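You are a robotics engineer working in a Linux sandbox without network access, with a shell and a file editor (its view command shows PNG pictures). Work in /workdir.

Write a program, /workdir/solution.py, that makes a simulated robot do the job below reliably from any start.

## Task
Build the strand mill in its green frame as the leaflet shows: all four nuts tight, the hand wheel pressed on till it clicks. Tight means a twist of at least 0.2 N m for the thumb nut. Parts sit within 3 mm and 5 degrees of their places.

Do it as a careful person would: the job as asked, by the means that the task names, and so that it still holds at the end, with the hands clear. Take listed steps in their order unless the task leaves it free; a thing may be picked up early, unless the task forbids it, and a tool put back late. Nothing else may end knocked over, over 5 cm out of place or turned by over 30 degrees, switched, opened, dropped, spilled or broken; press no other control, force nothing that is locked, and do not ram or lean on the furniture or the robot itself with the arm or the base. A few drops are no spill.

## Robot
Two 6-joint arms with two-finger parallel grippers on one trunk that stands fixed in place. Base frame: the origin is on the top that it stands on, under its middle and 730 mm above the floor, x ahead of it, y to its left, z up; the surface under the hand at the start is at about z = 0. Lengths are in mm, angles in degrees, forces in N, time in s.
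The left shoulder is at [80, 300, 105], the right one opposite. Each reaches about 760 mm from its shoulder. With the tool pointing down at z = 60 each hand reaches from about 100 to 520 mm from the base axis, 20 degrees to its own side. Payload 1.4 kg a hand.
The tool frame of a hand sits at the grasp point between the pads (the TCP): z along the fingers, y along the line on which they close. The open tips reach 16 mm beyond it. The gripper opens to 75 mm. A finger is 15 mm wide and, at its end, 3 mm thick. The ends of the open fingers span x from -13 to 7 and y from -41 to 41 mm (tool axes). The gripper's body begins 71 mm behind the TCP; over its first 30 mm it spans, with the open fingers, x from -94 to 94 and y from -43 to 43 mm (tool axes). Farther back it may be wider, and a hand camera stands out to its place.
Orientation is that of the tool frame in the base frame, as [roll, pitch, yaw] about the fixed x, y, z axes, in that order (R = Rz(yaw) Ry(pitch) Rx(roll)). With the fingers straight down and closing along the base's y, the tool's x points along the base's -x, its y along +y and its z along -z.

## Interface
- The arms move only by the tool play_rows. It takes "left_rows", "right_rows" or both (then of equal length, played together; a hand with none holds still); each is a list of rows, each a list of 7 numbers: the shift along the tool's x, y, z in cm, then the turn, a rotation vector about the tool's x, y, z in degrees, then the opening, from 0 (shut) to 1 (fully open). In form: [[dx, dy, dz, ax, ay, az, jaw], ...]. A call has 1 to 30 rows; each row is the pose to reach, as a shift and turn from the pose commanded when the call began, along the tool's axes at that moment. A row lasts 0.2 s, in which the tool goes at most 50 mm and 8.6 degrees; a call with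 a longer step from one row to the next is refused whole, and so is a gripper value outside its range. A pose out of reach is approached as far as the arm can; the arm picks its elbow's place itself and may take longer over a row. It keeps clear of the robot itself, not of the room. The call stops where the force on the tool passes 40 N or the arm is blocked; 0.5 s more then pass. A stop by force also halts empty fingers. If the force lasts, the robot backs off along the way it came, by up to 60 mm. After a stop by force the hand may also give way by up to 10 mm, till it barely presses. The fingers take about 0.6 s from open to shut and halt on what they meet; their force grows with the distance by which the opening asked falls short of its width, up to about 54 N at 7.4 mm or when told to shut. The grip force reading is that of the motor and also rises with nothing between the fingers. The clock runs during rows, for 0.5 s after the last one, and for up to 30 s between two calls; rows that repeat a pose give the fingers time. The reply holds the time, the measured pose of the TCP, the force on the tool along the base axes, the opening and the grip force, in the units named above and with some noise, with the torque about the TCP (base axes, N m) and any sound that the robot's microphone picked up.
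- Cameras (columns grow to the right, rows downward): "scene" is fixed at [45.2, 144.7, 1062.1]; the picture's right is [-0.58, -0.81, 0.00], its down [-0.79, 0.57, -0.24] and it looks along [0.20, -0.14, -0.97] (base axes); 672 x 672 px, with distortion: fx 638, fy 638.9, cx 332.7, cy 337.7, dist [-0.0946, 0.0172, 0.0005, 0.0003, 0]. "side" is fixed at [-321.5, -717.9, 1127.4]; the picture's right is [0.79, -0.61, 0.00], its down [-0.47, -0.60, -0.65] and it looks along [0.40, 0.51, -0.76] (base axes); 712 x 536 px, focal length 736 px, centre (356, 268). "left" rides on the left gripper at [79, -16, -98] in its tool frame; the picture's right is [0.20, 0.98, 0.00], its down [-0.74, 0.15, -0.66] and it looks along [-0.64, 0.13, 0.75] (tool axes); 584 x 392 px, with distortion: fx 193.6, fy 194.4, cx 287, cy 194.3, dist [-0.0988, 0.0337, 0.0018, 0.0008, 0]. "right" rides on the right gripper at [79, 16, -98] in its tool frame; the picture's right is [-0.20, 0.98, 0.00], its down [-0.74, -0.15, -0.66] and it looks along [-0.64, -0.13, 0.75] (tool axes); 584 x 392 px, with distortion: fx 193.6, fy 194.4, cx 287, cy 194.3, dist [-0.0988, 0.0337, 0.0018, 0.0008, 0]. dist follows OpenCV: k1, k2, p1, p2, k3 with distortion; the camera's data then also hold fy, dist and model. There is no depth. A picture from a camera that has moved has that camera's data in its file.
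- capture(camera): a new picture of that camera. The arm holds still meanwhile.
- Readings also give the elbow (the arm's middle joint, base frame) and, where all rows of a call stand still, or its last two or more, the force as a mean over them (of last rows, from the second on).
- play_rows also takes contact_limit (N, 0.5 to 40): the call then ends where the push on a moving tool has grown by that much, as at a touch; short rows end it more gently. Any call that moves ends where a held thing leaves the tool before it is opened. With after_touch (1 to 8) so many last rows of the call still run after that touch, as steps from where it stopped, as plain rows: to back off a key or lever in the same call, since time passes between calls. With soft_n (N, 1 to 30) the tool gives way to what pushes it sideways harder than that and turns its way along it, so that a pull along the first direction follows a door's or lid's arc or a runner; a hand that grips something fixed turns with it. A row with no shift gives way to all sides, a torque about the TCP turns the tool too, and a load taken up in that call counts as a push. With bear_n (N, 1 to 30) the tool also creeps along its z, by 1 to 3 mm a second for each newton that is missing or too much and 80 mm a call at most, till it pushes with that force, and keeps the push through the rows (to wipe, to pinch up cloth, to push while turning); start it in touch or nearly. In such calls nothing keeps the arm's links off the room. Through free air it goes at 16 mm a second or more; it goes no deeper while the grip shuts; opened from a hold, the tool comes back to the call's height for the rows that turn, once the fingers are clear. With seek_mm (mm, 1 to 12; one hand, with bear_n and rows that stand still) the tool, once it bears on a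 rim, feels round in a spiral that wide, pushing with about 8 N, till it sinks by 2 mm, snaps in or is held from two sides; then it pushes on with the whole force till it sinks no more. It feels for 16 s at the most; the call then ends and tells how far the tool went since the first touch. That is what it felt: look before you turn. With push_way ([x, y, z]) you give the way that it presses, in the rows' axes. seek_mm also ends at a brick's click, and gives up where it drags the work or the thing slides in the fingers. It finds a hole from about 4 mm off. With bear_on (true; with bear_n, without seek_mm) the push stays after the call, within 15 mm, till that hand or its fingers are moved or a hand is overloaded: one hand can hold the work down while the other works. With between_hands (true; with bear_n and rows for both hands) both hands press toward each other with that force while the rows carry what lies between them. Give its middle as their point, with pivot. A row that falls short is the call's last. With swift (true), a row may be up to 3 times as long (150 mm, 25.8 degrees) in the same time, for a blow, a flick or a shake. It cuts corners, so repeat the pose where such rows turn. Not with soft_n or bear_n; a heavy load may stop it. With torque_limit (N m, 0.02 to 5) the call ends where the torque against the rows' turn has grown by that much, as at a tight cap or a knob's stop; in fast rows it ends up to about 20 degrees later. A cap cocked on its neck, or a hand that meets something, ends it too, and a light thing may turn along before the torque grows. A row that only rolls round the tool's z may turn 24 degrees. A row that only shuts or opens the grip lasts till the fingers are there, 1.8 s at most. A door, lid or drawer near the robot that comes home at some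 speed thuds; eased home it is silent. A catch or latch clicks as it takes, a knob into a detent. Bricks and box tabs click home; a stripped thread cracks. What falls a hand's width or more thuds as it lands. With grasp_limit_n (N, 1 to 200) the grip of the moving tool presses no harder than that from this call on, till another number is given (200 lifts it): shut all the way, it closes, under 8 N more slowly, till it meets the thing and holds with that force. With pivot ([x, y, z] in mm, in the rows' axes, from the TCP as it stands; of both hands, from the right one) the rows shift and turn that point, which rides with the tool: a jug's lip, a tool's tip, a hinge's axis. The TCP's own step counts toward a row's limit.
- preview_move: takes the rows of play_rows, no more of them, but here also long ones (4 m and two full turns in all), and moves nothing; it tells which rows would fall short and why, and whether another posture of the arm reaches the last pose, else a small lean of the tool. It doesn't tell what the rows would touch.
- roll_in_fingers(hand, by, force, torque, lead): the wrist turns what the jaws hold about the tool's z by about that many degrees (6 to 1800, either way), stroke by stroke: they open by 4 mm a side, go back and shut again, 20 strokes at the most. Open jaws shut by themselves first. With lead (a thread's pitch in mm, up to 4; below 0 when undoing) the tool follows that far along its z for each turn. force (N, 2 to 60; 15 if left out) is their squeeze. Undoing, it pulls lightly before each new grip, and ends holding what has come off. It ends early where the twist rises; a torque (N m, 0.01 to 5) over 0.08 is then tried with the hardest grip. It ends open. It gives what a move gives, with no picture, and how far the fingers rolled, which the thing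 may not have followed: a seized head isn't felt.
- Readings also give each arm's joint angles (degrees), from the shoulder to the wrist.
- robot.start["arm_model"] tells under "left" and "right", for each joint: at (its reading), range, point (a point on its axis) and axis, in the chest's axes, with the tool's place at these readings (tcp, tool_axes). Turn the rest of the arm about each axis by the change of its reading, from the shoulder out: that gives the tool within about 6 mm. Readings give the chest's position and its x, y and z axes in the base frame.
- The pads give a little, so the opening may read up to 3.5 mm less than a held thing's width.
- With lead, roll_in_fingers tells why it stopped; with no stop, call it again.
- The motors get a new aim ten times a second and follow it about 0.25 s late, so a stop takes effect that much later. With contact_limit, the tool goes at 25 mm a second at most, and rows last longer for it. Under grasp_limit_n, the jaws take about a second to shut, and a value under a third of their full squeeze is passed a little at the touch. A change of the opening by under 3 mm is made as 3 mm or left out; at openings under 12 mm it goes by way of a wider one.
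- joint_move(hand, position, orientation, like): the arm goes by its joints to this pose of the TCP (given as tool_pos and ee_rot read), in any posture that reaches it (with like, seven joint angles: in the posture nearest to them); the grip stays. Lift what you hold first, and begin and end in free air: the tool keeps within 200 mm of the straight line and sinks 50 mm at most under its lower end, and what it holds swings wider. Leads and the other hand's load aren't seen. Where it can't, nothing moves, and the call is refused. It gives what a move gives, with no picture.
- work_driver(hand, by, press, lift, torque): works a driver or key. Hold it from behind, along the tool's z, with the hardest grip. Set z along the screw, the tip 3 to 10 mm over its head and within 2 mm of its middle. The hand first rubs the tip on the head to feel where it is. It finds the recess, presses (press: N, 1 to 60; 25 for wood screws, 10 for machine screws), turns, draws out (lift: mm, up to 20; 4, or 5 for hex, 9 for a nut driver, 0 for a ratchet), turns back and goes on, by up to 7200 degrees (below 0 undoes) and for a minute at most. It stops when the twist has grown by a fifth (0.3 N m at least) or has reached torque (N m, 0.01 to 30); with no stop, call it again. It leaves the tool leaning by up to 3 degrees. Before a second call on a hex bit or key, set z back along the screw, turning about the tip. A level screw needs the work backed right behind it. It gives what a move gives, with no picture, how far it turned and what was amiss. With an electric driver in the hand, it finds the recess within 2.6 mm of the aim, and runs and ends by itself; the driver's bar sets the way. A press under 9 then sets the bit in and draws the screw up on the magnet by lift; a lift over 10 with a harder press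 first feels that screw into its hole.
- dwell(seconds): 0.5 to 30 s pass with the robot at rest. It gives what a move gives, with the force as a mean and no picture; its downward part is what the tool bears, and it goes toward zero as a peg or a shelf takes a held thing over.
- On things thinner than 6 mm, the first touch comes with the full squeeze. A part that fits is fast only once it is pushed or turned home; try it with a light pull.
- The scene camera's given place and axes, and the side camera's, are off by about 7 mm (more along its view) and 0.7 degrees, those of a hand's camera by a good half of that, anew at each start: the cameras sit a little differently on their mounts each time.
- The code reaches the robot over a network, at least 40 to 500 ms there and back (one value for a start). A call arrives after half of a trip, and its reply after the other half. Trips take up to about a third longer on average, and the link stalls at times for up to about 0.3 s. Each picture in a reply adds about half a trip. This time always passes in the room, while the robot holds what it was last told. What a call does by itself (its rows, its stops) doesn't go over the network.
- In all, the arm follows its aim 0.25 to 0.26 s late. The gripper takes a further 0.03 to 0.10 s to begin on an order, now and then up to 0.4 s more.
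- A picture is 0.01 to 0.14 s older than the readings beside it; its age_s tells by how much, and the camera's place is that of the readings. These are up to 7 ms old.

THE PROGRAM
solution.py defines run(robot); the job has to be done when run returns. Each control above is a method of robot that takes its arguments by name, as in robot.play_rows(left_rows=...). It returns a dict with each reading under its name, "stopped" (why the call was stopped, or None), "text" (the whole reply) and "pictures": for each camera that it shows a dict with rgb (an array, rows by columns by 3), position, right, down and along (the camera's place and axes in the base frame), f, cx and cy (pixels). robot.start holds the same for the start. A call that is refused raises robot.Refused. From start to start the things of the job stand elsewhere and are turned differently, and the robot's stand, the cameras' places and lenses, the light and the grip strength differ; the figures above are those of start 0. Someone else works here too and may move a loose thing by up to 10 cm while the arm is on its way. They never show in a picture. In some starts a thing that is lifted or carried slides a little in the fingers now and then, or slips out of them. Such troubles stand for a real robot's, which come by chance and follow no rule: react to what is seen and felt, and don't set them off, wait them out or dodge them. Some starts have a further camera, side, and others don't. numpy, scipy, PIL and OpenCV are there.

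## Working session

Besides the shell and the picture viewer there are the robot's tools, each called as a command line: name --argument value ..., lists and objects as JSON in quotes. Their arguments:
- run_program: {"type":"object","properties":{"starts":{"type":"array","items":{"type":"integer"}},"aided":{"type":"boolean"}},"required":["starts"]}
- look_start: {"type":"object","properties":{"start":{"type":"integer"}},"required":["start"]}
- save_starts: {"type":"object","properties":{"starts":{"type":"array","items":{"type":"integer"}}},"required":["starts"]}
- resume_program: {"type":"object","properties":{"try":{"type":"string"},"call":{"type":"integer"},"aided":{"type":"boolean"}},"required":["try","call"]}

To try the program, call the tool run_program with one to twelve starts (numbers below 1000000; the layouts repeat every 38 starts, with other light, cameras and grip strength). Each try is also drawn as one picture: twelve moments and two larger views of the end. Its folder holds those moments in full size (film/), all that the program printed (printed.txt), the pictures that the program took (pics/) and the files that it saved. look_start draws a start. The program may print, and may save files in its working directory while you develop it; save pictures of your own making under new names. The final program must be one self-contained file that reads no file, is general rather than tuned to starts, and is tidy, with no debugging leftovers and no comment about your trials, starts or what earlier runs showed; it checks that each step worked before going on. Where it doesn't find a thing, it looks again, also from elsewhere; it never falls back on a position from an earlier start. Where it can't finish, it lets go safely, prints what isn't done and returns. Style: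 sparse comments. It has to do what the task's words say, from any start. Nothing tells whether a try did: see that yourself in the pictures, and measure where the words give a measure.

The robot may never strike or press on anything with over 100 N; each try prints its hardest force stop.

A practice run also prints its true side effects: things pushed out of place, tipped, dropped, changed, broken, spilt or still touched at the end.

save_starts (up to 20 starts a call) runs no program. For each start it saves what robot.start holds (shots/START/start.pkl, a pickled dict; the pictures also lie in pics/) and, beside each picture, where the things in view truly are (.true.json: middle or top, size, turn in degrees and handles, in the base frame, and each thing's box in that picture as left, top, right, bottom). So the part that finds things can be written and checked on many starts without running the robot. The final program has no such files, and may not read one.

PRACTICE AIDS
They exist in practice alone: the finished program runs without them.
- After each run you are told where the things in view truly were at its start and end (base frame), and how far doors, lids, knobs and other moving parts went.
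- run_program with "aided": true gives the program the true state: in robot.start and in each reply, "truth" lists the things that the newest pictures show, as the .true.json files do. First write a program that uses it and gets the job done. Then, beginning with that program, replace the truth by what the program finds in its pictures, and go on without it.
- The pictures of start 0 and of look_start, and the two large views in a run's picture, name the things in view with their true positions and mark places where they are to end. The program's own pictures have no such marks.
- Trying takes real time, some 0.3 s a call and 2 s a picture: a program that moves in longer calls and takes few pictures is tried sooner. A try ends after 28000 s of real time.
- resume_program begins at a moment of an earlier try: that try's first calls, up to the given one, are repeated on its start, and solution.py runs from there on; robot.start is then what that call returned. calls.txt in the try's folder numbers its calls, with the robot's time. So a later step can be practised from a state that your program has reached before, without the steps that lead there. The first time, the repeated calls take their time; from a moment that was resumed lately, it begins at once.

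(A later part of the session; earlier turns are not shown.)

```bash
cd /workdir/dev; cat arm.py bench.py
```

```text
# ---------------------------------------------------------------- one arm

class Trouble(Exception):
    """A step did not go as it should."""


class Arm:
    """Moves an arm in the mill's axes, and learns from its pictures how the hand differs from its readings."""

    # Doubt in: the foot, the hand on its flange, what is left over nearby; per joint offset, sag, gain and play.
    DOUBT = np.array([(16, 16, 6, 0.8, 0.8, 1.5), (1.5, 1.5, 1.5, 0.4, 0.4, 0.7), (0.5, 0.5, 0.5, 0.15, 0.15, 0.15),
                      (1, 2, 2, 2, 2, 2), (0, 0.25, 0.3, 0.4, 1.5, 0), (0.2, 1, 0.4, 0.4, 1, 0.2),
                      (0.04, 0.02, 0.02, 0.02, 0.04, 0.02)], float).ravel()
    USUAL = np.array([0, 10, 0, -30, 0, 0.0])

    def __init__(self, robot, name):
        self.robot, self.name, self.side = robot, name, 1 if name == "left" else -1
        x, y, _ = np.add(robot.start["arm_model"][name]["point"][0], robot.start["chest position"])
        self.base = self.origin = flat(x, y)
        self.x, self.P = np.zeros(42), np.diag(self.DOUBT ** 2)
        self.x[[36, 40]] = -0.07
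        self.q, self.play, self.trim = None, np.zeros(6), np.zeros(6)
        self.part = self.grip = self.width = None
        self.sounds = []
        self.parked = np.array([62.0 * self.side, -35, 0, -14, 0, 0])
        self.note(robot.start)
        self.aim, self.jaw = self.read, self.gap
        shot = Shot(robot.start["pictures"][name])
        self.lens = self.listed_lens = inv(self.read) @ shot.T
        self.find_fingers(shot)

    def find_fingers(self, shot):
        T = inv(self.lens)
        scene = [(placed(FINGERS[-1][:3], pose(-EY * self.gap / 2)) + placed(FINGERS[1][:3], pose(EY * self.gap / 2)), T),
                 ([box((-94, 4), pm(60), (-101, -60), "finger")], T)]
        fit = Fit(shot, scene, 0, adjoint(self.listed_lens) @ spread(4, 0.4), (16, 10, 6, 4, 3, 2, 2), inv(self.listed_lens))
        print(self.name, 'fingers %.2f' % fit.score, inv(fit.T)[:3, 3] - self.listed_lens[:3, 3])  #D
        if fit.score > 0.3:
            self.lens = inv(fit.T)

    def note(self, reply):
        self.reply, self.gap = reply, reply[self.name + "_finger_gap"]
        self.force = np.array(reply.get(self.name + "_mean force", reply[self.name + "_ft_force"]), float)
        self.sounds += [reply["heard"]] if reply.get("heard") else []
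        self.torque = np.array(reply[self.name + "_wrist_torque"], float)
        turned = Rotation.from_euler("xyz", reply[self.name + "_ee_rot"], degrees=True).as_matrix()
        self.moved_to(pose(reply[self.name + "_tool_pos"], turned))

    def moved_to(self, read):
        q = joints(inv(self.base) @ read)
        if self.q is not None:
            step = q - self.q
            self.play = np.clip(self.play + np.sign(step) * np.maximum(np.abs(step) - 0.06, 0) / 0.08, -1, 1)
            keep = np.ones(42)
            keep[12:18] = np.exp(-norm(step) / 25)
            self.x *= keep
            self.P = self.P * np.outer(keep, keep) + np.diag((1 - keep ** 2) * self.DOUBT ** 2)
        self.read, self.q = read, q

    def bend(self, q, x):
        """What to add to read joint angles."""
        offset, sag, gain, play = np.moveaxis(x[..., 18:].reshape(*x.shape[:-1], 4, 6), -2, 0)
        torque = gravity(q, self.part.kind.mass if self.part else 0) - (0, 8, 5.5, 0.3, 0, 0)
        return offset + sag * torque + gain * np.radians(q - self.USUAL) + play * self.play

    def tool_for(self, x):
        return self.origin @ twist(x[..., :6]) @ chain(self.q + self.bend(self.q, x))[..., 6, :, :] @ twist(
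            x[..., 6:12] + x[..., 12:18])

    @property
    def tool(self):
        return self.tool_for(self.x)

    @property
    def foot(self):
        return self.origin @ twist(self.x[:6])

    def solve(self, tools, rough=False):
        """The readings at which the hand would truly be in these poses."""
        true = joints(inv(self.foot) @ tools @ inv(twist(self.x[6:12] + self.x[12:18])))
        if rough:
            return true - self.x[18:24] - self.x[30:36] * np.radians(true - self.USUAL)
        return true - self.bend(true - self.bend(true, self.x), self.x)

    def body(self, parked=False):
        links = self.foot @ chain(self.parked if parked else joints(inv(self.foot) @ self.tool))
        return [(LIMBS[k], links[k]) for k in range(5)] + hand_scene(links[6], self.gap) + [(WRIST, links[6])]

    def run(self, qs, jaws=None, **options):
        """Plays one row for each set of joint angles."""
        jaws = np.full(len(qs), self.jaw) if jaws is None else jaws
        poses = self.base @ chain(np.clip(qs, LOWEST - (0, 20, 10, 0, 0, 0) + 0.3, HIGHEST - 0.3))[:, 6]
        for k in range(0, len(poses), 30):
            steps = untwist(inv(self.aim) @ poses[k:k + 30]) * (0.1, 0.1, 0.1, 1, 1, 1)
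            rows = np.c_[steps, np.clip(np.array(jaws[k:k + 30]) / 75, 0, 1)]
            self.note(self.robot.play_rows(**{self.name + "_rows": rows.tolist()}, **options))
            self.aim, self.jaw = poses[k:k + 30][-1], jaws[k:k + 30][-1]
            if self.reply["stopped"]:
                self.aim, self.trim = self.read, np.zeros(6)
                if "torque_limit" not in options and "contact_limit" not in options:
                    raise Trouble(f"the {self.name} arm was stopped: {self.reply['stopped']}")
                return self.reply["stopped"]

    def follow(self, qs, pace=42, **options):
        """Goes along a line of joint angles at so many mm a row, and more gently near its ends."""
        qs = np.vstack([joints(inv(self.base) @ self.aim), qs])
        qs = np.vstack([np.linspace(a, b, int(np.abs(b - a).max()) + 2)[1:] for a, b in zip(qs, qs[1:])])
        tools = chain(np.vstack([joints(inv(self.base) @ self.aim), qs]))[:, 6]
        steps = untwist(inv(tools[:-1]) @ tools[1:])
        length, angle = norm(steps[:, :3], axis=1), norm(steps[:, 3:], axis=1)
        gone = np.cumsum(length + angle)
        speed = np.minimum(pace, 6 + 0.7 * np.minimum(gone, gone[-1] - gone))
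        clock = np.r_[0, np.cumsum(np.maximum(length / speed, angle / np.minimum(8, speed / 2)) + 1e-6)]
        ticks = np.linspace(0, clock[-1], int(clock[-1]) + 2)[1:]
        qs = np.vstack([joints(inv(self.base) @ self.aim), qs])
        rows = np.column_stack([np.interp(ticks, clock, column) for column in qs.T])
        return self.run(np.vstack([rows, rows[-1]]), **options)

    def slide(self, goal, pace=20, **options):
        """Moves the hand straight to a pose."""
        start = self.tool
        step = untwist(inv(start) @ goal)
        shares = np.linspace(0, 1, int(norm(step) / 8) + 2)[1:, None]
        return self.follow(self.solve(start @ twist(step * shares)) + self.trim, pace, **options)

    def reach(self, goal, within=1.0, tries=4, pace=20):
        """Slides to a pose and makes up for what the joints lack."""
        for k in range(tries):
            self.slide(goal, pace)
            miss = untwist(inv(goal) @ self.tool)
            if max(norm(miss[:3]), norm(miss[3:]) * 0.7) < within or k == tries - 1:
                return miss
            self.trim = np.clip(self.trim + 0.7 * (self.solve(goal) - self.q), -3, 3)

    def set_jaw(self, gap, rows=2, **options):
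        return self.run(np.tile(joints(inv(self.base) @ self.aim), (rows, 1)), np.full(rows, float(gap)), **options)

    def may_reach(self, tool):
        """Asks the robot whether its own body is in the way of a pose."""
        q = self.solve(tool)
        poses = self.base @ chain(np.array([(self.q[0], -10, 20, -25, 0, 0), (q[0], -10, 40, -35, 0, q[5]), q]))[:, 6]
        rows = np.c_[untwist(inv(self.aim) @ poses) * (0.1, 0.1, 0.1, 1, 1, 1), np.full(3, self.jaw / 75)]
        return "row 3" not in self.robot.preview_move(**{self.name + "_rows": rows.tolist()})["text"]

    def holds(self):
        return self.part is not None and self.gap > self.width - 4.5

    def look(self):
        shot = Shot(self.robot.capture(camera=self.name)["pictures"][self.name])
        self.moved_to(shot.T @ inv(self.listed_lens))
        shot.T = self.tool @ self.lens
        return shot

    def in_view(self, held=True):
        """What of the hand, and in it, the camera sees."""
        T = inv(self.lens)
        return hand_scene(T, self.gap) + ([(self.part.kind.solids, T @ self.grip)] if self.part and held else [])

    def sight(self, shot, solids, T, others, reaches, free=np.zeros((6, 1)), start=None, least=0.3):
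        """Fits a thing, free to have the given twists, and learns from it; the fit gets the thing's pose."""
        def seen(x, at):
            return inv(self.tool_for(x) @ self.lens) @ at

        expected = seen(self.x, T)
        H = untwist(inv(expected) @ seen(self.x + 0.01 * np.eye(42), T)).T / 0.01
        noise = spread(0.25, 0.08) ** 2
        S = H @ self.P @ H.T + free @ free.T + noise
        fit = Fit(shot, [(solids, expected if start is None else start)] + list(others), 0,
                  np.linalg.cholesky(S), reaches, expected)
        fit.place = shot.T @ fit.T
        fit.good = fit.score > (least / 2.5 if fit.agree > 0.6 else least) and fit.count > 12 and fit.surprise < 9
        if fit.good:
            pull, x = np.zeros(6), self.x
            for _ in range(3):
                fit.place = T @ twist(free @ free.T @ pull)
                pull += np.linalg.solve(S, untwist(inv(seen(x, fit.place)) @ fit.T) - noise @ pull)
                x = self.x + self.P @ H.T @ pull
            info = fit.info * min(1, 80 / fit.count)
            gain = self.P @ H.T
            self.x, self.P = x, self.P - gain @ info @ inv(np.eye(6) + S @ info) @ gain.T
            self.P = (self.P + self.P.T) / 2
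            shot.T = self.tool @ self.lens
        return fit

# ---------------------------------------------------------------- what is where

KIT = {BRASS: 4, SPACER: 2, NUT: 4, WHEEL: 1, STEEL: 1, RED: 1, BAR: 2, GUIDE: 1}
SWINGS = 62, 100, 20


class Part:
    def __init__(self, kind, T, holder=None, merit=0.0):
        self.kind, self.T, self.holder, self.merit = kind, T, holder, merit
        self.state, self.seen_by = "loose", None


def lean(heading_, forward):
    return rot(EZ * heading_) @ rot(-EY * forward) @ DOWN


def posture_cost(q):
    room = leeway(q)
    return np.where(room > 3.5, (np.maximum(14 - room, 0) / 4) ** 2, np.inf)


class Bench:
    """The arms, what stands on the table, and ways round it."""

    def __init__(self, robot):
        self.robot = robot
        self.arms = [Arm(robot, name) for name in ("left", "right")]
        self.parts, self.holders, self.shots, self.fallen, self.mirages = [], {}, [], set(), []
        self.leaflet = self.overhead = None
        self.margin = 25.0
        self.random = np.random.default_rng(0)

    def robot_items(self, but=None, parked=False):
        centre = np.mean([arm.foot @ inv(arm.base) for arm in self.arms], 0)
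        items = [(MAST, flat(*centre[:2, 3], 0, heading(centre)))]
        items += [(FOOT, flat(*arm.foot[:2, 3], 0, heading(arm.foot))) for arm in self.arms]
        return items + [item for arm in self.arms if arm is not but for item in arm.body(parked)]

    def things(self, but=()):
        items = [(holder.solids, T) for holder, T in self.holders.items()]
        return items + [(p.kind.solids, p.T) for p in self.parts if p.state != "held" and p not in but]

    def room(self, arm, but=(), now=False):
        """What an arm has to keep clear of: now, or with the other arm parked."""
        items = [(solids, T, self.margin) for solids, T in [(FRAME, np.eye(4))] + self.things(but)]
        items += [(solids, T, 3.0 + self.margin) for solids, T in self.robot_items(arm, parked=not now)]
        wall = ([box((90, 300), pm(330), (0, 270))], np.eye(4), 0.0)
        return Room(items + [wall if self.leaflet is None else (LEAFLET, self.leaflet, 8.0 + self.margin)], 2.5 * self.margin)

    def around(self, shot, but=(), frame=True):
        """The things that may hide others in a shot."""
        view = inv(shot.T)
        return [(solids, view @ T) for solids, T in [(FRAME, np.eye(4))] * frame + self.things(but)]

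    def hide(self, shot, arm=None):
        view = inv(shot.T)
        shot.hidden |= silhouette(shot, [(solids, view @ T) for solids, T in self.robot_items(arm)], 3)
        if arm:
            body = [box((-94, 8), pm(75), (-130, -55), "finger")]
            shot.hidden |= silhouette(shot, arm.in_view() + [(body, inv(arm.lens))], 2)
        return shot

    def in_reach(self, p):
        near = min(norm(p[:2] - arm.foot[:2, 3]) for arm in self.arms)
        at = carry(self.arms[0].base @ inv(self.arms[0].foot), p)
        return near < 680 and at[0] > -20 and norm(p[:2]) < 540

    # ------------------------------------------------------------ getting about

    def travel(self, arm, goal, jaw=None):
        """Takes the hand, and what it holds, round everything to a pose."""
        jaw = arm.jaw if jaw is None else jaw
        gap, held = max(arm.gap, jaw), arm.part and (arm.part.kind.solids, arm.grip)
        room, foot = self.room(arm, now=True), arm.foot
        ends = np.array([arm.tool, goal])
        slack = room.clearance(arm, ends, gap, held, fine=False)
        nodes = list(joints(inv(foot) @ ends))
        for T, q in zip(ends, nodes[:2]):
            nodes += [joints(inv(foot) @ shifted(T, EZ * dz)) for dz in (20, 45, 80)]
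            nodes += [joints(inv(foot) @ T @ pose(-EZ * dz)) for dz in (30, 70)]
            nodes += [q - (0, back, 0, 0, 0, 0) for back in (10, 20, 35)]
            nodes += [(q[0], -25, 0, -15, 0, roll) for roll in (0, q[5])]

        def line(a, b):
            return np.linspace(a, b, int(np.abs((b - a) * (2, 2, 1.5, 1, 1, 0.6)).max() / 3.5) + 2)

        def free(a, b, wide):
            tools = foot @ chain(line(a, b))[:, 6]
            away = np.array([norm(untwist(inv(T) @ tools), axis=1) for T in ends])
            need = np.minimum(wide, (slack[:, None] - 1.5 + 0.14 * away).min(0))
            return (room.clearance(arm, tools, gap, held, False, need) >= need).all()

        for wide in (16, 16, 10, 6):
            nodes = nodes[:2] + [np.array(q, float) for q in nodes[2:] if leeway(np.array(q)) > 6]
            cost = norm((np.array(nodes)[:, None] - np.array(nodes)) * (1.5, 1.5, 1.2, 0.8, 0.8, 0.6), axis=2) + 4
            known = set()
            while True:
                before = dijkstra(cost, indices=1, return_predecessors=True)[1]
                if before[0] < 0:
                    break
                path = [0]
                while path[-1] != 1:
                    path.append(before[path[-1]])
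                for a, b in zip(path, path[1:]):
                    if (a, b) not in known and not free(nodes[a], nodes[b], wide):
                        cost[a, b] = cost[b, a] = 0
                        break
                    known.add((a, b))
                else:
                    qs = np.vstack([line(nodes[a], nodes[b])[1:] for a, b in zip(path, path[1:])])
                    arm.jaw = jaw
                    arm.trim *= bool(arm.part)
                    return arm.follow(arm.solve(foot @ chain(qs)[:, 6]) + arm.trim)
            nodes += list(np.array(nodes)[self.random.integers(2, size=24)]
                          + self.random.normal((0, -15, 0, 0, 0, 0), (12, 15, 15, 15, 15, 25), (24, 6)))
        raise Trouble(f"no free way for the {arm.name} arm")

    def park(self, arm):
        if np.abs(arm.q - arm.parked).max() > 10:
            self.travel(arm, arm.foot @ chain(arm.parked)[6])

    def use(self, arm):
        for other in self.arms:
            if other is not arm:
                self.park(other)

    def viewpoints(self, arm, point, distance, clear=14):
        """Poses, best first and each with its cost, from which the hand's camera sees a point well."""
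        bearing = np.degrees(np.arctan2(*(point - arm.foot[:3, 3])[1::-1]))
        ray = unit(np.array([-0.36, 0.1 * arm.side, 1]))
        tools, costs = [], []
        for swing, forward, share in itertools.product(range(-100, 101, 20), range(-10, 51, 10), (0.85, 1, 1.25, 1.6, 2.1)):
            R = lean(bearing + swing, forward)
            tools.append(pose(point - R @ (arm.lens[:3, 3] + ray * distance * share), R))
            costs.append((swing / 50) ** 2 + ((forward - 10) / 16) ** 2 + (np.log(share) / 0.2) ** 2)
        tools = np.array(tools)
        costs = np.array(costs) + posture_cost(arm.solve(tools, rough=True))
        room = self.room(arm)
        held = arm.part and (arm.part.kind.solids, arm.grip)
        for k in np.argsort(costs)[:np.isfinite(costs).sum()]:
            eye = carry(tools[k], arm.lens[:3, 3])
            screened = norm(point[:2]) > 40 and hull(FRAME).distance(np.linspace(eye, point, 50), 12) < 10
            if not screened and room.clearance(arm, tools[k], 75, held, False, clear)[0] >= clear:
                yield costs[k], tools[k]

    def look_at(self, arm, point, distance, skip=0):
        for _, T in itertools.islice(self.viewpoints(arm, point, distance), skip, None):
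            self.use(arm)
            self.travel(arm, T, None if arm.part else 75)
            return self.hide(arm.look(), arm)

    # ------------------------------------------------------------ looking round

    def sight_frame(self, arm, shot):
        """Sets the arm's calibration by the frame, if a shot shows enough of it."""
        others = arm.in_view() + self.around(shot, frame=False)
        before = arm.tool  #D
        fit = arm.sight(shot, FRAME, np.eye(4), others, (5, 3, 2, 2), least=0.4) if self.margin < 10 else None
        if fit is None or not fit.good:
            start = cover(shot, FRAME, inv(shot.T), 45 if self.margin > 10 else 15)[2]
            fit = arm.sight(shot, FRAME, np.eye(4), others, (20, 14, 9, 6, 4, 3, 2, 2), start=start, least=0.4)
        print('  frame %s %.2f n%.0f s%.1f' % (arm.name, fit.score, fit.count, fit.surprise), fit.good, self.robot.n, untwist(inv(before) @ arm.tool))  #D
        NOTE('frame', shot, fit)  #D
        return fit.good

    def from_above(self, swing):
        """A picture of the scene camera, with the folded arms swung so far outward."""
        for arm in self.arms:
            if abs(arm.q[0] - swing * arm.side) > 5:
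                arm.follow([(swing * arm.side, *arm.parked[1:])])
        shot = Shot(self.robot.capture(camera="scene")["pictures"]["scene"])
        if self.overhead is not None:
            shot.T = self.overhead
        return self.hide(shot)

    def find_mill(self):
        """Lifts the arms out of the way and finds the frame in the scene camera."""
        for arm in self.arms:
            back = min(range(0, 60, 5), key=lambda d: abs(chain(arm.q - (0, d, 0, 0, 0, 0))[6, 2, 3] - 340))
            high = arm.q - (0, back, 0, 0, 0, 0)
            arm.follow([high, (high[0], *arm.parked[1:]), arm.parked])
        for swing in SWINGS:
            shot = self.from_above(swing)
            points = blobs(shot, "green", 30, 12, 90, lambda p: self.in_reach(p) and abs(p[1]) < 450)
            fit = best_fit(shot, FRAME, np.eye(4), points[:6], range(-90, 91, 10), 50, loose=3)
            if fit and fit.score > 0.35:
                for arm in self.arms:
                    arm.origin = inv(fit.place) @ arm.base
                shot.T = self.overhead = inv(fit.T)
                return shot
        raise Trouble("the green frame is not to be seen")

    def spot_leaflet(self):
        T, merit = find_leaflet(self.shots)
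        print('leaflet', T[:2, 3], heading(T), merit)  #D
        if merit > 0.55:
            self.leaflet = T

    def spot_things(self, shot):
        """Adds the holders and loose parts in a shot that are not known yet."""
        view, hidden = inv(shot.T), shot.hidden.copy()

        def plain(p):
            far = norm(shot.T[:3, 3] - p)
            return self.in_reach(p) and shot.T[2, 3] - p[2] > 0.42 * far and far < 2.4 * shot.focal[0]

        if self.leaflet is not None:
            shot.hidden |= silhouette(shot, [(LEAFLET, view @ self.leaflet)], 2)
        shot.hidden |= silhouette(shot, self.around(shot), 2)
        for holder in HOLDERS:
            fit = holder not in self.holders and find_holder(shot, holder, plain)
            if fit and fit.score > 0.3 and fit.share > 0.3:
                self.holders[holder] = fit.place
                self.parts += [Part(kind, fit.place @ T, holder) for kind, T in holder.parts]
                shot.hidden |= silhouette(shot, [(holder.full, fit.T)], 3)
                print('holder', holder.paint, fit.place[:2, 3], heading(fit.place), '%.2f %.2f' % (fit.score, fit.share))  #D
        for paint, z, least, most, kinds in SORTS:
            fallen = bool(self.fallen & set(kinds))
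            for point in blobs(shot, paint, z, least, most, plain) if set(kinds) & set(self.missing()) or paint == "brass" else ():
                taken = [p.T[:2, 3] for p in self.parts if p.state == "loose"] + self.mirages
                if all(norm(p - point[:2]) > 26 for p in taken):
                    for fit in identify(shot, kinds, point, fallen, self.around(shot))[:1]:
                        if fit.score > (0.2 if paint == "brass" else 0.45 if fallen else 0.6) and fit.share > 0.12:
                            self.parts.append(Part(fit.kind, fit.place, merit=fit.score))
                            print('part', fit.kind.name, fit.place[:3, 3], round(heading(fit.place)), fit.place[2, 2], '%.2f' % fit.score)  #D
        shot.hidden = hidden

    def in_plain_view(self, shot, part):
        points = carry(inv(shot.T) @ part.T, part.kind.corners[::max(1, len(part.kind.corners) // 12)] * 0.8)
        uv = shot.pixels(points)
        if points[:, 2].min() < 30 or norm(points[0]) > 2 * shot.focal[0] or not shot.shows(uv, 10).all():
            return False
        screens = self.around(shot, [part]) + [(LEAFLET, inv(shot.T) @ self.leaflet)] * (self.leaflet is not None)
        column, row = uv.astype(int).T
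        return ((cast(screens, unit(points))[0] > norm(points, axis=1)) & ~shot.hidden[row, column]).mean() > 0.85

    def review(self, shot):
        """Brings the loose parts that a shot shows up to date."""
        for part in list(self.parts):
            if part.state == "loose" and not part.holder and part.kind.paint != "steel" and self.in_plain_view(shot, part):
                rest = pose(EZ * part.T[2, 3], part.T[:3, :3])
                _, share, T = next(guesses(shot, part.kind.solids, rest, part.T[:3, 3], [0], 14, np.zeros(3)))
                if share > 0.12:
                    part.T = T
                else:
                    self.parts.remove(part)
                    say('gone', part.kind.name, part.T[:3, 3], '%.2f' % share, self.robot.n)  #D
        self.spot_things(shot)

    def missing(self):
        return [h for h in HOLDERS if h not in self.holders] + [
            kind for kind, count in KIT.items() if sum(p.kind is kind for p in self.parts) < count]

    def sweep(self, enough):
        """Looks over the table with the hands' cameras."""
        for reach, bearings in ((270, (0, 40, -40, 80, -85)), (450, (0, 30, -30, 60, -60)), (150, (20, -30, 70, -80))):
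            for arm, bearing in itertools.product(self.arms, bearings):
                if enough():
                    return
                shot = self.look_at(arm, carry(arm.foot @ flat(0, 0, 0, bearing * arm.side), (reach, 0, 0)), 270)
                if shot:
                    self.review(shot)

    def search(self, enough):
        for swing in SWINGS:
            if not enough():
                if swing == SWINGS[0]:
                    self.use(None)
                self.review(self.from_above(swing))
        self.sweep(enough)

    def survey(self):
        self.shots = [self.find_mill()]
        self.spot_leaflet()
        self.spot_things(self.shots[0])
        for margin, distance, skips in ((25, 300, (0,)), (6, 250, (0, 6, 14))):
            self.margin = margin
            for arm in self.arms:
                for skip in skips:
                    shot = self.look_at(arm, np.array([0, 0, 60.0]), distance, skip)
                    if shot and self.sight_frame(arm, shot) and margin < 10:
                        self.shots.append(shot)
        self.margin = 0.0
        self.spot_leaflet()
        for shot in self.shots:
            if self.missing():
                self.spot_things(shot)
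        self.search(lambda: not self.missing())
```

```bash
cd /workdir/dev; cat plan.py
```

```text
# ---------------------------------------------------------------- choosing how to take a part

LIFT = 32.0
SKEWS = twist(np.array([(0, 0, 0, a, b, c) for a, b in ((0, 0), (11, 0), (-11, 0), (0, 11), (0, -11)) for c in (0, 15, -15)], float))


class Seat:
    """Where a part belongs. Distances count back against the way in: where the part meets the seat's mouth,
    where it is clear of the frame, and from where it may slide home alone."""

    def __init__(self, name, kind, T, mouth, clear, fall=0.0, way=-EZ):
        self.name, self.kind, self.T, self.mouth, self.clear, self.fall, self.way = name, kind, T, mouth, clear, fall, way
        self.part = None

    def out(self, T, distance):
        return shifted(T, -self.way * distance)


def seats():
    """The leaflet's steps in order, each a list of places to fill."""
    towers = (("left", TOWER_Y), ("right", -TOWER_Y))
    return [
        [Seat(f"lower {n} brass block", BRASS, pose((0, y, 58.3)), 83, 99, 24) for n, y in towers],
        [Seat("steel roller", STEEL, pose((0, 0, 71)), 15, 86, 6)],
        [Seat(f"{n} spacer block", SPACER, pose((0, y, 86.8)), 57, 73, 12) for n, y in towers],
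        [Seat("red roller", RED, pose((0, 0, 102)), 15, 56, 3)],
        [Seat(f"upper {n} brass block", BRASS, pose((0, y, 115.3), rot(OVER)), 26, 42, 9) for n, y in towers],
        [Seat(f"{n} clamp bar", BAR, pose((0, y, 132.3)), 19, 33, 6) for n, y in towers],
        [Seat(f"{m} {n} thumb nut", NUT, pose((x, y, 144.3)), 11, 27) for m, x in (("back", STUD_X), ("front", -STUD_X))
         for n, y in towers],
        [Seat("hand wheel", WHEEL, pose((0, SHAFT_END - 9.5, 71), rot((90, 0, 0))), 15, 31, way=EY)],
        [Seat("strand guide", GUIDE, pose((POCKET_X, 0, 57)), 16, 31, 6)]]


def tightness(room):
    return np.where(room > 1.2, np.maximum(8 - room, 0) ** 2 / 7, np.inf)


def opening(width):
    return min(75.0, width + 16)


class Ends:
    """The grasps of a part at one end of a move: costs by posture at once, and by room as they are asked for."""

    def __init__(self, arm, room, kind, T, seat=None, held=False, skews=SKEWS[:1]):
        self.arm, self.room, self.kind, self.seat = arm, room, kind, seat
        self.grasps, self.widths, self.extra = (inv(arm.grip)[None], [arm.width], 0) if held else (
            kind.grasps, kind.widths, kind.costs)
        self.same = np.tile(kind.same, (len(skews), 1, 1))
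        self.poses = pose(T[:3, 3]) @ np.repeat(skews, len(kind.same), 0) @ pose(R=T[:3, :3]) @ self.same
        self.tools = self.poses[:, None] @ self.grasps
        down, ahead = -self.tools[..., 2, 2], -self.tools[..., 2, 0]
        self.costs = np.where(down > 0.2, (np.degrees(np.arccos(np.clip(down, -1, 1))) / 28) ** 2, np.inf)
        if seat and seat.kind is WHEEL:
            wrist = levers(arm.solve(self.tools, rough=True), seat.way @ arm.foot[:3, :3])[..., 3:]
            self.costs = self.costs / 4 + (norm(wrist, axis=-1) / 0.06) ** 2
        self.costs += 8 * ramp(ahead, -0.1, -0.7) + np.repeat(norm(untwist(skews), axis=1), len(kind.same))[:, None]
        self.cramp = own_room(inv(arm.foot) @ self.tools)
        self.costs += np.where(self.cramp > 2, 14 * ramp(self.cramp, 40, 0), np.inf)
        way, marks = (seat.way, (0, seat.mouth + 4, seat.clear)) if seat else (-EZ, (0, LIFT))
        tools = self.tools[down > 0.2]
        self.costs[down > 0.2] += np.max([posture_cost(arm.solve(shifted(tools, -way * d), rough=True)) for d in marks], 0)
        self.checked, self.falls = np.zeros(self.costs.shape, bool), np.zeros(self.costs.shape)

    def check(self, k, g):
        T, width, seat = self.tools[k, g], self.widths[g], self.seat
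        self.checked[k, g] = True
        if not seat:
            tools = np.array([shifted(T, EZ * z) for z in (1.5, 15, LIFT)])
            self.costs[k, g] += tightness(self.room.clearance(self.arm, tools, opening(width) - 4, enough=1.2).min())
            if self.costs[k, g] < np.inf and self.cramp[k, g] < 40 and not self.arm.may_reach(shifted(T, -3 * EZ)):
                self.costs[self.cramp < self.cramp[k, g] + 1] += 3
                self.costs[k, g] = np.inf
            return
        heights = np.r_[np.arange(0, seat.fall + 1, 3), np.linspace(seat.fall, seat.clear, 5)[1:]]
        tools = np.array([seat.out(T, d) for d in heights])
        enough = np.where(heights >= seat.fall, 1.2, -np.inf)
        rooms = np.minimum.accumulate(self.room.clearance(self.arm, tools, width + 6, enough=enough)[::-1])[::-1]
        costs = (tightness(rooms) + heights / 3)[heights <= seat.fall]
        self.costs[k, g] += costs.min()
        self.falls[k, g] = heights[costs.argmin()]


class Move:
    """The cheapest grasp that suits both ends; grasp is the hand's pose in the part, T the part's at the far end."""

    def __init__(self, part=None, pick=None, put=None, budget=np.inf):
        self.cost, self.part = np.inf, part
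        ends = [end for end in (put, pick) if end]
        while ends:
            total = sum(end.costs.min(0) for end in ends) + put.extra
            g = total.argmin()
            if not total[g] < budget:
                break
            ways = [end.costs[:, g].argmin() for end in ends]
            unchecked = [(end, k) for end, k in zip(ends, ways) if not end.checked[k, g]]
            if unchecked:
                unchecked[0][0].check(unchecked[0][1], g)
                continue
            same = pick.same[ways[1]] if pick else np.eye(4)
            self.cost, self.arm, self.seat, self.width = total[g], put.arm, put.seat, put.widths[g]
            self.grip, self.T, self.fall = inv(same @ put.grasps[g]), put.poses[ways[0]] @ inv(same), put.falls[ways[0], g]
            self.grasp = inv(part.T) @ pick.tools[ways[1], g] if pick else None
            break

    def __lt__(self, other):
        return self.cost < other.cost


class Planner(Bench):
    def stations(self, part, arms, count=4):
        """Free places on the table that suit these arms."""
        spots = carry(self.arms[0].origin @ inv(self.arms[0].base), np.mgrid[130:431:25, -400:401:25, 12:13].reshape(3, -1).T)
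        items = [(FRAME, np.eye(4))] + self.things([part]) + self.robot_items(parked=True)
        items += [(LEAFLET, self.leaflet)] * (self.leaflet is not None)
        free = np.min([hull(solids).distance(carry(inv(T), spots)[:, None], 200) for solids, T in items], 0)
        free -= min(45, norm(part.kind.corners, axis=1).max())
        cost = np.where(free > 14, (np.maximum(70 - free, 0) / 25) ** 2, np.inf) + 6 * ramp(norm(spots, axis=1), 190, 110)
        cost += sum(((norm(spots[:, :2] - arm.foot[:2, 3], axis=1) - 290) / 70) ** 2 for arm in arms)
        chosen = []
        for k in np.argsort(cost)[:np.isfinite(cost).sum()]:
            if len(chosen) < count and all(norm(spots[k] - p) > 60 for p in chosen):
                chosen.append(spots[k])
        return chosen

    def direct(self, parts, empty, arms):
        """The best move of one of the parts straight into one of the empty seats."""
        best = Move()
        for part, arm in itertools.product(parts, arms):
            room = self.room(arm, [part])
            pick = None if arm.part else Ends(arm, room, part.kind, part.T)
            for seat in empty:
                best = min(best, Move(part, pick, Ends(arm, room, part.kind, seat.T, seat, not pick), best.cost))
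        return best

    def relay(self, part, empty, budget=np.inf, onward=True, skews=SKEWS[:1]):
        """The best move to a place on the table from which the part can go on to a seat (or at least lies anew)."""
        kind, best = part.kind, Move()
        rooms = {arm: self.room(arm, [part]) for arm in self.arms}
        firsts = [arm for arm in self.arms if arm.part is part] or self.arms
        picks = {arm: None if arm.part else Ends(arm, rooms[arm], kind, part.T, skews=skews) for arm in firsts}
        puts = {arm: [Ends(arm, rooms[arm], kind, seat.T, seat) for seat in empty] for arm in self.arms if onward}
        options = []
        for first, second in itertools.product(firsts, self.arms):
            if picks[first] and not np.isfinite(picks[first].costs).any():
                continue
            for spot, rest in itertools.product(self.stations(part, {first, second}), kind.rests):
                turned = np.abs((part.T @ kind.same)[:, 2, :3] @ rest[2, :3] - 1).min() > 0.3
                for yaw in range(0, 1 if kind is WHEEL else 360, 30):
                    T = flat(*spot[:2], 0, yaw) @ rest
                    if rooms[first].distance(kind.solids, shifted(T, EZ * 10)[None], False)[0] < 9:
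                        continue
                    down = Ends(first, rooms[first], kind, T, held=not picks[first])
                    up = down if second is first and picks[first] else Ends(second, rooms[second], kind, T)
                    bound = (down.costs.min(0) + (picks[first].costs.min(0) if picks[first] else 0) + down.extra).min()
                    extra = 30.0 * (turned if onward else not turned)
                    rest_bound = min((up.costs.min(0) + put.costs.min(0) + up.extra).min() for put in puts[second]) if onward else 0
                    options.append((bound + rest_bound + extra, rest_bound + extra, extra, first, second, down, up))
        for bound, later, extra, first, second, down, up in sorted(options, key=lambda o: o[0]):
            if not bound < min(budget, best.cost) - 1:
                break
            move = Move(part, picks[first], down, min(budget, best.cost) - later)
            if move.cost < np.inf:
                move.cost += extra
                if onward:
                    move.cost += min(Move(part, up, put, min(budget, best.cost) - move.cost) for put in puts[second]).cost
                best = min(best, move)
        return best

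    def plan(self, parts, empty):
        best = self.direct(parts, empty, [arm for arm in self.arms if arm.part] or self.arms)
        for limit, onward, skews in ((24, True, SKEWS[:1]), (50, True, SKEWS), (999, False, SKEWS)):
            for part in parts:
                if best.cost > limit:
                    move = self.relay(part, empty, best.cost - 12, onward, skews)
                    move.cost += 12
                    best = min(best, move)
        return best
```

```bash
cd /workdir/dev; cat job.py
```

```text
# ---------------------------------------------------------------- taking a part and setting it in

TIGHT, NUT_OPENING = 0.2, 38.0


class Handler(Planner):
    def locate(self, arm, part, shot, reach=14):
        """Fits a loose part near where it is thought to be."""
        solids, view = part.kind.solids, inv(shot.T)
        if part.holder:
            self.locate_holder(arm, part.holder, shot, reach)
        others = arm.in_view() + self.around(shot, [part])
        start = None if part.holder or part.kind.paint == "steel" else cover(shot, solids, view @ part.T, reach)[2]
        before = arm.tool  #D
        fit = arm.sight(shot, solids, part.T, others, (4, 3, 2, 2), table_doubt(part.T, *(2, 2) * bool(part.holder), loose=0), start)
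        print('  locate %s %.2f a%.2f n%.0f s%.1f' % (part.kind.name, fit.score, fit.agree, fit.count, fit.surprise), fit.good, self.robot.n, untwist(inv(part.T) @ fit.place)[[0, 1, 5]], untwist(inv(before) @ arm.tool))  #D
        NOTE('locate', shot, fit)  #D
        if fit.good:
            part.T = fit.place
        return fit.good

    def locate_holder(self, arm, holder, shot, reach):
        T, parts = self.holders[holder], [p for p in self.parts if p.holder is holder]
        solids = holder.solids + [s for p in parts for s in placed(p.kind.solids, inv(T) @ p.T)]
        start = cover(shot, solids, inv(shot.T) @ T, reach)[2] if reach > 14 else None
        fit = arm.sight(shot, solids, T, arm.in_view(), (7, 5, 3, 2, 2), table_doubt(T, reach / 4, 1, 0), start, 0.25)
        print('  holder %.2f a%.2f n%.0f s%.1f' % (fit.score, fit.agree, fit.count, fit.surprise), fit.good, untwist(inv(T) @ fit.place)[[0, 1, 5]])  #D
        NOTE('holder', shot, fit)  #D
        if fit.good:
            self.holders[holder] = fit.place
            for part in parts:
                part.T = fit.place @ inv(T) @ part.T

    def recognise(self, part, shot):
        """Makes out anew what a loose part is and how it lies."""
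        kinds = [kind for kind in KIT if kind.paint == part.kind.paint]
        fits = []
        for tumbled in (False, True):
            if not fits or fits[0].score < 0.5 or self.fallen & set(kinds):
                fits = identify(shot, kinds, part.T[:3, 3], tumbled, self.around(shot, [part]), 20)
        print('  recognise', [(f.kind.name[:5], '%.2f %.0f %.2f %.1f' % (f.score, f.merit, getattr(f, 'ribs', 0), f.place[2, 2])) for f in fits[:3]])  #D
        if fits and fits[0].score > 0.3:
            part.kind, part.T = fits[0].kind, fits[0].place
            self.parts = [p for p in self.parts if p is part or p.state != "loose" or norm(p.T[:3, 3] - part.T[:3, 3]) > 15]
            return True

    def inspect(self, arm, part):
        """Looks at a part and its neighbours from near by; a part that is not there is forgotten."""
        for skip in (0, 10):
            shot = self.look_at(arm, part.T[:3, 3], 190, skip)
            if shot is None:
                raise Trouble(f"the {arm.name} hand cannot look at the {part.kind.name}")
            if (part.holder or self.recognise(part, shot)) and self.locate(arm, part, shot, 25 if part.holder else 4):
                part.seen_by = arm
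                return self.review(shot)
            self.review(shot)
            if part not in self.parts:
                return
        self.parts.remove(part)
        self.mirages.append(part.T[:2, 3])
        say('mirage', part.kind.name, part.T[:3, 3], self.robot.n)  #D

    def see_grip(self, arm, shot, slid=False):
        """Fits the held part; a free fit is believed only where it is clearly the better one."""
        solids, T = arm.part.kind.solids, inv(arm.lens) @ arm.grip
        others = arm.in_view(False) + self.around(shot)
        axes = adjoint(inv(arm.grip))
        fit = Fit(shot, [(solids, T)] + others, 0, axes @ np.diag([1, 0.2, 1, 0.2, 0.3, 0.2]), (3, 2, 2))
        free = Fit(shot, [(solids, T)] + others, 0, axes @ np.diag([5, 0.3, 5, 0.6, 10, 0.6]), (9, 6, 4, 3, 2, 2))
        print('  grip %.2f n%.0f s%.1f' % (fit.score, fit.count, fit.surprise), self.robot.n, untwist(arm.lens @ fit.T @ inv(arm.grip)), 'free %.2f n%.0f' % (free.score, free.count), untwist(arm.lens @ free.T @ inv(arm.grip)))  #D
        if free.count > 1.3 * fit.count + 5 or slid and free.count > fit.count:
            fit = free
            say('slid', arm.part.kind.name, self.robot.n, untwist(arm.lens @ free.T @ inv(arm.grip)))  #D
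        NOTE('grip', shot, fit)  #D
        arm.grip = arm.lens @ fit.T
        return fit.score > 0.25

    def pick(self, move):
        arm, part = move.arm, move.part
        part.seen_by = None
        self.use(arm)
        self.travel(arm, shifted(part.T @ move.grasp, EZ * LIFT), opening(move.width))
        for height, within, reach in ((LIFT, 0, 14), (20, 1.5, 5), (0, 1.0, 3)):
            if within and norm(arm.reach(shifted(part.T @ move.grasp, EZ * height), within)[:3]) > 4:
                raise Trouble(f"the {arm.name} hand does not get to the {part.kind.name}")
            if not self.locate(arm, part, self.hide(arm.look(), arm), reach):
                raise Trouble(f"the {part.kind.name} is not where it was")
        arm.set_jaw(0, 3, grasp_limit_n=200)
        print('  gap', arm.gap, move.width, arm.reply[arm.name + '_finger_force'])  #D
        if not -4.5 < arm.gap - move.width < 2:
            raise Trouble(f"the fingers did not get hold of the {part.kind.name}")
        grip = inv(arm.tool) @ part.T
        across = move.grip[1, :3]
        skew = np.degrees(np.cross(grip[:3, :3] @ across, EY))
        arm.grip = pose((grip[0, 3], move.grip[1, 3], grip[2, 3]), rot(skew) @ grip[:3, :3])
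        arm.part, arm.width, part.state, part.holder = part, move.width, "held", None
        arm.slide(shifted(arm.tool, EZ * LIFT))
        self.see_grip(arm, arm.look(), norm(skew) > 6)

    def let_go(self, arm, width, state):
        part = arm.part
        arm.set_jaw(min(75, width), 3)
        part.T, part.state, arm.part = arm.tool @ arm.grip, state, None

    def set_down(self, move):
        arm, part = move.arm, move.part
        self.travel(arm, shifted(move.T, EZ * LIFT) @ inv(arm.grip))
        self.see_grip(arm, arm.look())
        arm.reach(shifted(move.T, EZ * 8) @ inv(arm.grip), 1.5)
        for height in range(3, -14, -2):
            arm.slide(shifted(move.T, EZ * height) @ inv(arm.grip), 4)
            if (arm.tool @ arm.grip)[2, 3] - move.T[2, 3] - height > 2.5:
                break
        arm.slide(shifted(move.T, EZ * (height + 1.5)) @ inv(arm.grip), 4)
        say('set down', part.kind.name, move.T[:2, 3], height, self.robot.n)  #D
        self.let_go(arm, arm.width + 4, "loose")
        arm.set_jaw(opening(arm.width))
        part.T = move.T
        arm.slide(shifted(arm.tool, EZ * LIFT))

    def hover(self, move, height, within):
        arm = move.arm
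        miss = arm.reach(move.seat.out(move.T, height) @ inv(arm.grip), within)
        shot = self.hide(arm.look(), arm)
        if not self.sight_frame(arm, shot) or not self.see_grip(arm, shot):
            say('unsure over', move.seat.name, self.robot.n)  #D
        print('  hover', height, miss, '->', untwist(pose(-move.T[:3, 3]) @ arm.tool @ arm.grip @ inv(move.T) @ pose(move.T[:3, 3])))  #D

    def press(self, arm, seat, T, height, pace=4):
        """Asks for the held part to come so near its seat; gives how far it trails."""
        goal = seat.out(T, height)
        arm.slide(goal @ inv(arm.grip), pace)
        lag = goal[:3, 3] - (arm.tool @ arm.grip)[:3, 3]
        print('  press %.1f' % height, 'lag', lag, 'force', arm.force, self.robot.n)  #D
        return lag

    def feel_in(self, arm, seat, T):
        """Pecks at the seat's mouth, always at the likeliest place left, till the part goes in; gives the seat as felt."""
        spots = np.mgrid[-5:5.1:0.5, -5:5.1:0.5].reshape(2, -1).T @ (EX, np.cross(seat.way, EX))
        chance, offset = np.exp(-(norm(spots, axis=1) / 2.2) ** 2), np.zeros(3)
        for _ in range(18):
            for height in seat.mouth - np.arange(1.5, 12, 2.5):
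                lag = self.press(arm, seat, shifted(T, offset), height)
                behind = lag @ seat.way
                met = offset - lag + seat.way * behind
                if seat.mouth - height - behind > (3.3 if seat.kind is NUT else 6):
                    return shifted(T, met)
                if behind > 2.5:
                    break
            chance *= 1 - 0.9 * np.exp(-(norm(spots - met, axis=1) / 1.2) ** 2)
            offset = spots[chance.argmax()]
            say('peck', seat.name, met, '%.1f' % (height + behind - seat.mouth), self.robot.n)  #D
            arm.reach(seat.out(shifted(T, offset), seat.mouth + 2.5) @ inv(arm.grip), 0.6, 3)
        raise Trouble(f"the {seat.name} does not go in")

    def approach(self, move):
        arm, seat = move.arm, move.seat
        self.travel(arm, seat.out(move.T, seat.clear) @ inv(arm.grip))
        self.hover(move, seat.clear, 1.5)
        if seat.clear > seat.mouth + 30:
            self.hover(move, seat.clear - 10, 1.0)
        self.hover(move, seat.mouth + 5, 0.7)

    def insert(self, move):
        arm, seat, part = move.arm, move.seat, move.part
        self.approach(move)
        n = self.robot.n  #D
        felt = self.feel_in(arm, seat, move.T)
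        print(seat.name, arm.name, 'felt', felt[:2, 3] - move.T[:2, 3], 'in', self.robot.n - n)  #D
        low = move.fall or -2
        for height in np.linspace(seat.mouth - 10, low, int((seat.mouth - low) / 12) + 2)[1:]:
            self.press(arm, seat, felt, height, 8)
        self.let_go(arm, arm.width + 6, "placed")
        part.T, seat.part = move.T, part
        arm.slide(seat.out(felt, seat.clear) @ inv(arm.grip))
        self.check(arm, seat)

    def check(self, arm, seat):
        shot, part = self.hide(arm.look(), arm), seat.part
        self.sight_frame(arm, shot)
        view = inv(shot.T)
        doubt = adjoint(pose(R=part.T[:3, :3].T)) @ np.diag([*(0.5 + 3 * np.abs(seat.way)), 0.5, 0.5, 0.5])
        fit = Fit(shot, [(part.kind.solids, view @ part.T)] + arm.in_view() + self.around(shot, [part]), 0, doubt, (5, 3, 2, 2))
        print('  check %.2f n%.0f' % (fit.score, fit.count), (shot.T @ fit.T)[:3, 3] - part.T[:3, 3], self.robot.n)  #D
        NOTE('check', shot, fit)  #D

    # ------------------------------------------------------------ the nuts

    def stroke(self, arm, seat):
        """The longest clockwise turn of the hand round a stud, as a row of poses."""
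        room, centre = self.room(arm, [seat.part]), seat.T[:3, 3] + EZ * 5
        bearing = np.degrees(np.arctan2(*(centre - arm.foot[:3, 3])[1::-1]))
        options = []
        for forward in range(0, 46, 5):
            tools = np.array([pose(centre, lean(bearing + swing, forward)) @ pose(EZ * (PAD - TIP))
                              for swing in np.arange(120, -121, -7.5)])
            fine = leeway(arm.solve(tools, rough=True)) > 9
            for z in (0, 20):
                fine &= room.clearance(arm, shifted(tools, EZ * z), NUT_OPENING) > 1.5
            for good, run in itertools.groupby(range(len(tools)), fine.__getitem__):
                run = list(run)
                spare = max(0, len(run) - 19) // 2
                if good:
                    options.append((min(len(run), 19) - forward / 8, tools[run[spare:spare + 19]]))
        tools = max(options, key=lambda option: option[0], default=(0, []))[1]
        if len(tools) < 5:
            raise Trouble(f"the {arm.name} hand has no room to turn the {seat.name}")
        return tools

    def tighten(self, arm, seat):
        """Runs a nut down its stud, stroke by stroke, till the wrist feels well over the twist asked for."""
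        tools = self.stroke(arm, seat)
        print('stroke', seat.name, arm.name, len(tools), 'lean %.0f' % np.degrees(np.arccos(-tools[0][2, 2])))  #D
        self.travel(arm, shifted(tools[0], EZ * 20), NUT_OPENING)
        self.check(arm, seat)
        arm.reach(tools[0], 1.0)
        idle, twists, snug = [0.0], [0.0], False
        for count in range(9 * 48 // (len(tools) - 1)):
            arm.set_jaw(0, grasp_limit_n=32)
            if not 21 < arm.gap < 28:
                raise Trouble(f"the fingers missed the {seat.name}")
            qs, at = arm.solve(shifted(tools, -EZ)) + arm.trim, 0
            if not snug:
                snug = arm.follow(qs, torque_limit=0.2) or arm.torque[2] - np.median(idle) > 0.2
                at = norm(qs - arm.q, axis=1).argmin()
                idle += [arm.torque[2]] * (not snug)
                print('  stroke', count, at, arm.gap, arm.force, arm.torque, (arm.tool @ pose(EZ * 10))[:3, 3] - seat.T[:3, 3], self.robot.n)  #D
            while snug and at + 1 < len(qs):
                at += 1
                arm.follow(qs[at:at + 1])
                twists.append(arm.torque[2] - np.median(idle))
                print('  twist', at, arm.gap, arm.force, arm.torque, (arm.tool @ pose(EZ * 10))[:3, 3] - seat.T[:3, 3], self.robot.n)  #D
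                if min(twists[-2:]) > 2 * TIGHT:
                    print('tight after', count, 'strokes', np.array(twists[-5:]), 'idle %.2f' % np.median(idle), self.robot.n)  #D
                    arm.set_jaw(NUT_OPENING)
                    arm.slide(shifted(arm.tool, EZ * 30))
                    return
            snug = snug and (twists[-1] > 0.15 or len(twists) < 4)
            if count == 0:
                self.sight_frame(arm, self.hide(arm.look(), arm))
            arm.set_jaw(NUT_OPENING)
            arm.follow(arm.solve(tools[at::-1]) + arm.trim)
        raise Trouble(f"the {seat.name} does not get tight")

    def screw_on(self, move):
        arm, seat = move.arm, move.seat
        felt = self.feel_in(arm, seat, move.T)
        print(seat.name, arm.name, 'felt', felt[:2, 3] - move.T[:2, 3])  #D
        self.press(arm, seat, felt, 3.5)
        self.press(arm, seat, felt, 5.5)
        seat.part = arm.part
        self.let_go(arm, NUT_OPENING, "placed")
        seat.part.T = seat.out(move.T, 5.7)
        arm.slide(shifted(arm.tool, EZ * 20))
        self.tighten(arm, seat)
        seat.part.T = move.T
        self.check(arm, seat)

    # ------------------------------------------------------------ the wheel

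    def press_on(self, move):
        """Slides the wheel on, then pushes along the shaft, harder and harder, till it clicks."""
        arm, seat = move.arm, move.seat
        felt = self.feel_in(arm, seat, move.T)
        print(seat.name, arm.name, 'felt', felt[:3, 3] - move.T[:3, 3])  #D
        arm.sounds.clear()
        for height in range(4, -9, -2):
            if self.press(arm, seat, felt, height) @ seat.way > 2.5:
                break
        q = arm.solve(shifted(arm.tool, seat.way))
        for push in np.arange(3, 36, 2.5):
            if arm.sounds or norm(arm.force) > 35:
                break
            arm.follow([q + arm.trim + levers(q, seat.way @ arm.foot[:3, :3]) * push / STIFFNESS], 6)
            print('  push', push, arm.force, arm.torque, (arm.tool @ arm.grip)[:3, 3] - move.T[:3, 3], arm.sounds, self.robot.n)  #D
        print('wheel', arm.sounds, arm.force, 'push', push, (arm.tool @ arm.grip)[:3, 3] - move.T[:3, 3])  #D
        arm.follow([arm.q + arm.trim], 6)
        if not arm.sounds:
            raise Trouble("the hand wheel does not click")
        seat.part = arm.part
        self.let_go(arm, opening(arm.width), "placed")
        seat.part.T = move.T
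        arm.slide(seat.out(arm.tool, seat.clear))
        self.check(arm, seat)


# ---------------------------------------------------------------- the job

class Job(Handler):
    def __init__(self, robot):
        super().__init__(robot)
        self.steps, self.sought = seats(), []

    def fetch(self, empty):
        """Finds, looks at and picks up a part for one of the seats."""
        def parts():
            return [p for p in self.parts if p.state == "loose" and p.kind is empty[0].kind]

        for _ in range(12):
            if self.missing() not in ([], self.sought) or not parts():
                self.search(lambda: not self.missing())
                self.sought = self.missing()
            if not parts():
                raise Trouble(f"no {empty[0].kind.name} is to be seen")
            move = self.plan(parts(), empty)
            seen = [p for p in parts() if p.seen_by]
            if seen and move.part not in seen:
                other = self.plan(seen, empty)
                move = other if other.cost < move.cost + 6 else move
            if move.cost == np.inf:
                raise Trouble(f"no way to take a {empty[0].kind.name}")
            print('plan', move.part.kind.name, move.part.T[:3, 3], move.arm.name, move.seat and move.seat.name, '%.0f' % move.cost, move.fall)  #D
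            if move.part.seen_by is move.arm:
                self.pick(move)
                return move
            self.inspect(move.arm, move.part)
        raise Trouble(f"no {empty[0].kind.name} stays where it is seen")

    def with_grip(self, move, empty):
        """The rest of a move, given how the part lies in the hand."""
        arm, part = move.arm, move.part
        rest = Move(part, None, Ends(arm, self.room(arm), part.kind, move.T, move.seat, True))
        return rest if rest.cost < np.inf else self.plan([part], empty)

    def advance(self, empty):
        move = self.with_grip(self.fetch(empty), empty)
        if move.cost == np.inf:
            raise Trouble("no way to put down what the hand holds")
        if not move.seat:
            self.set_down(move)
        elif move.part.kind is NUT:
            self.approach(move)
            self.screw_on(move)
        elif move.part.kind is WHEEL:
            self.approach(move)
            self.press_on(move)
        else:
            self.insert(move)

    def build(self):
        for step in self.steps:
            for attempt in range(12):
                empty = [seat for seat in step if not seat.part]
                if not empty:
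                    break
                self.advance(empty)
                mark(self, 'done')  #D
```

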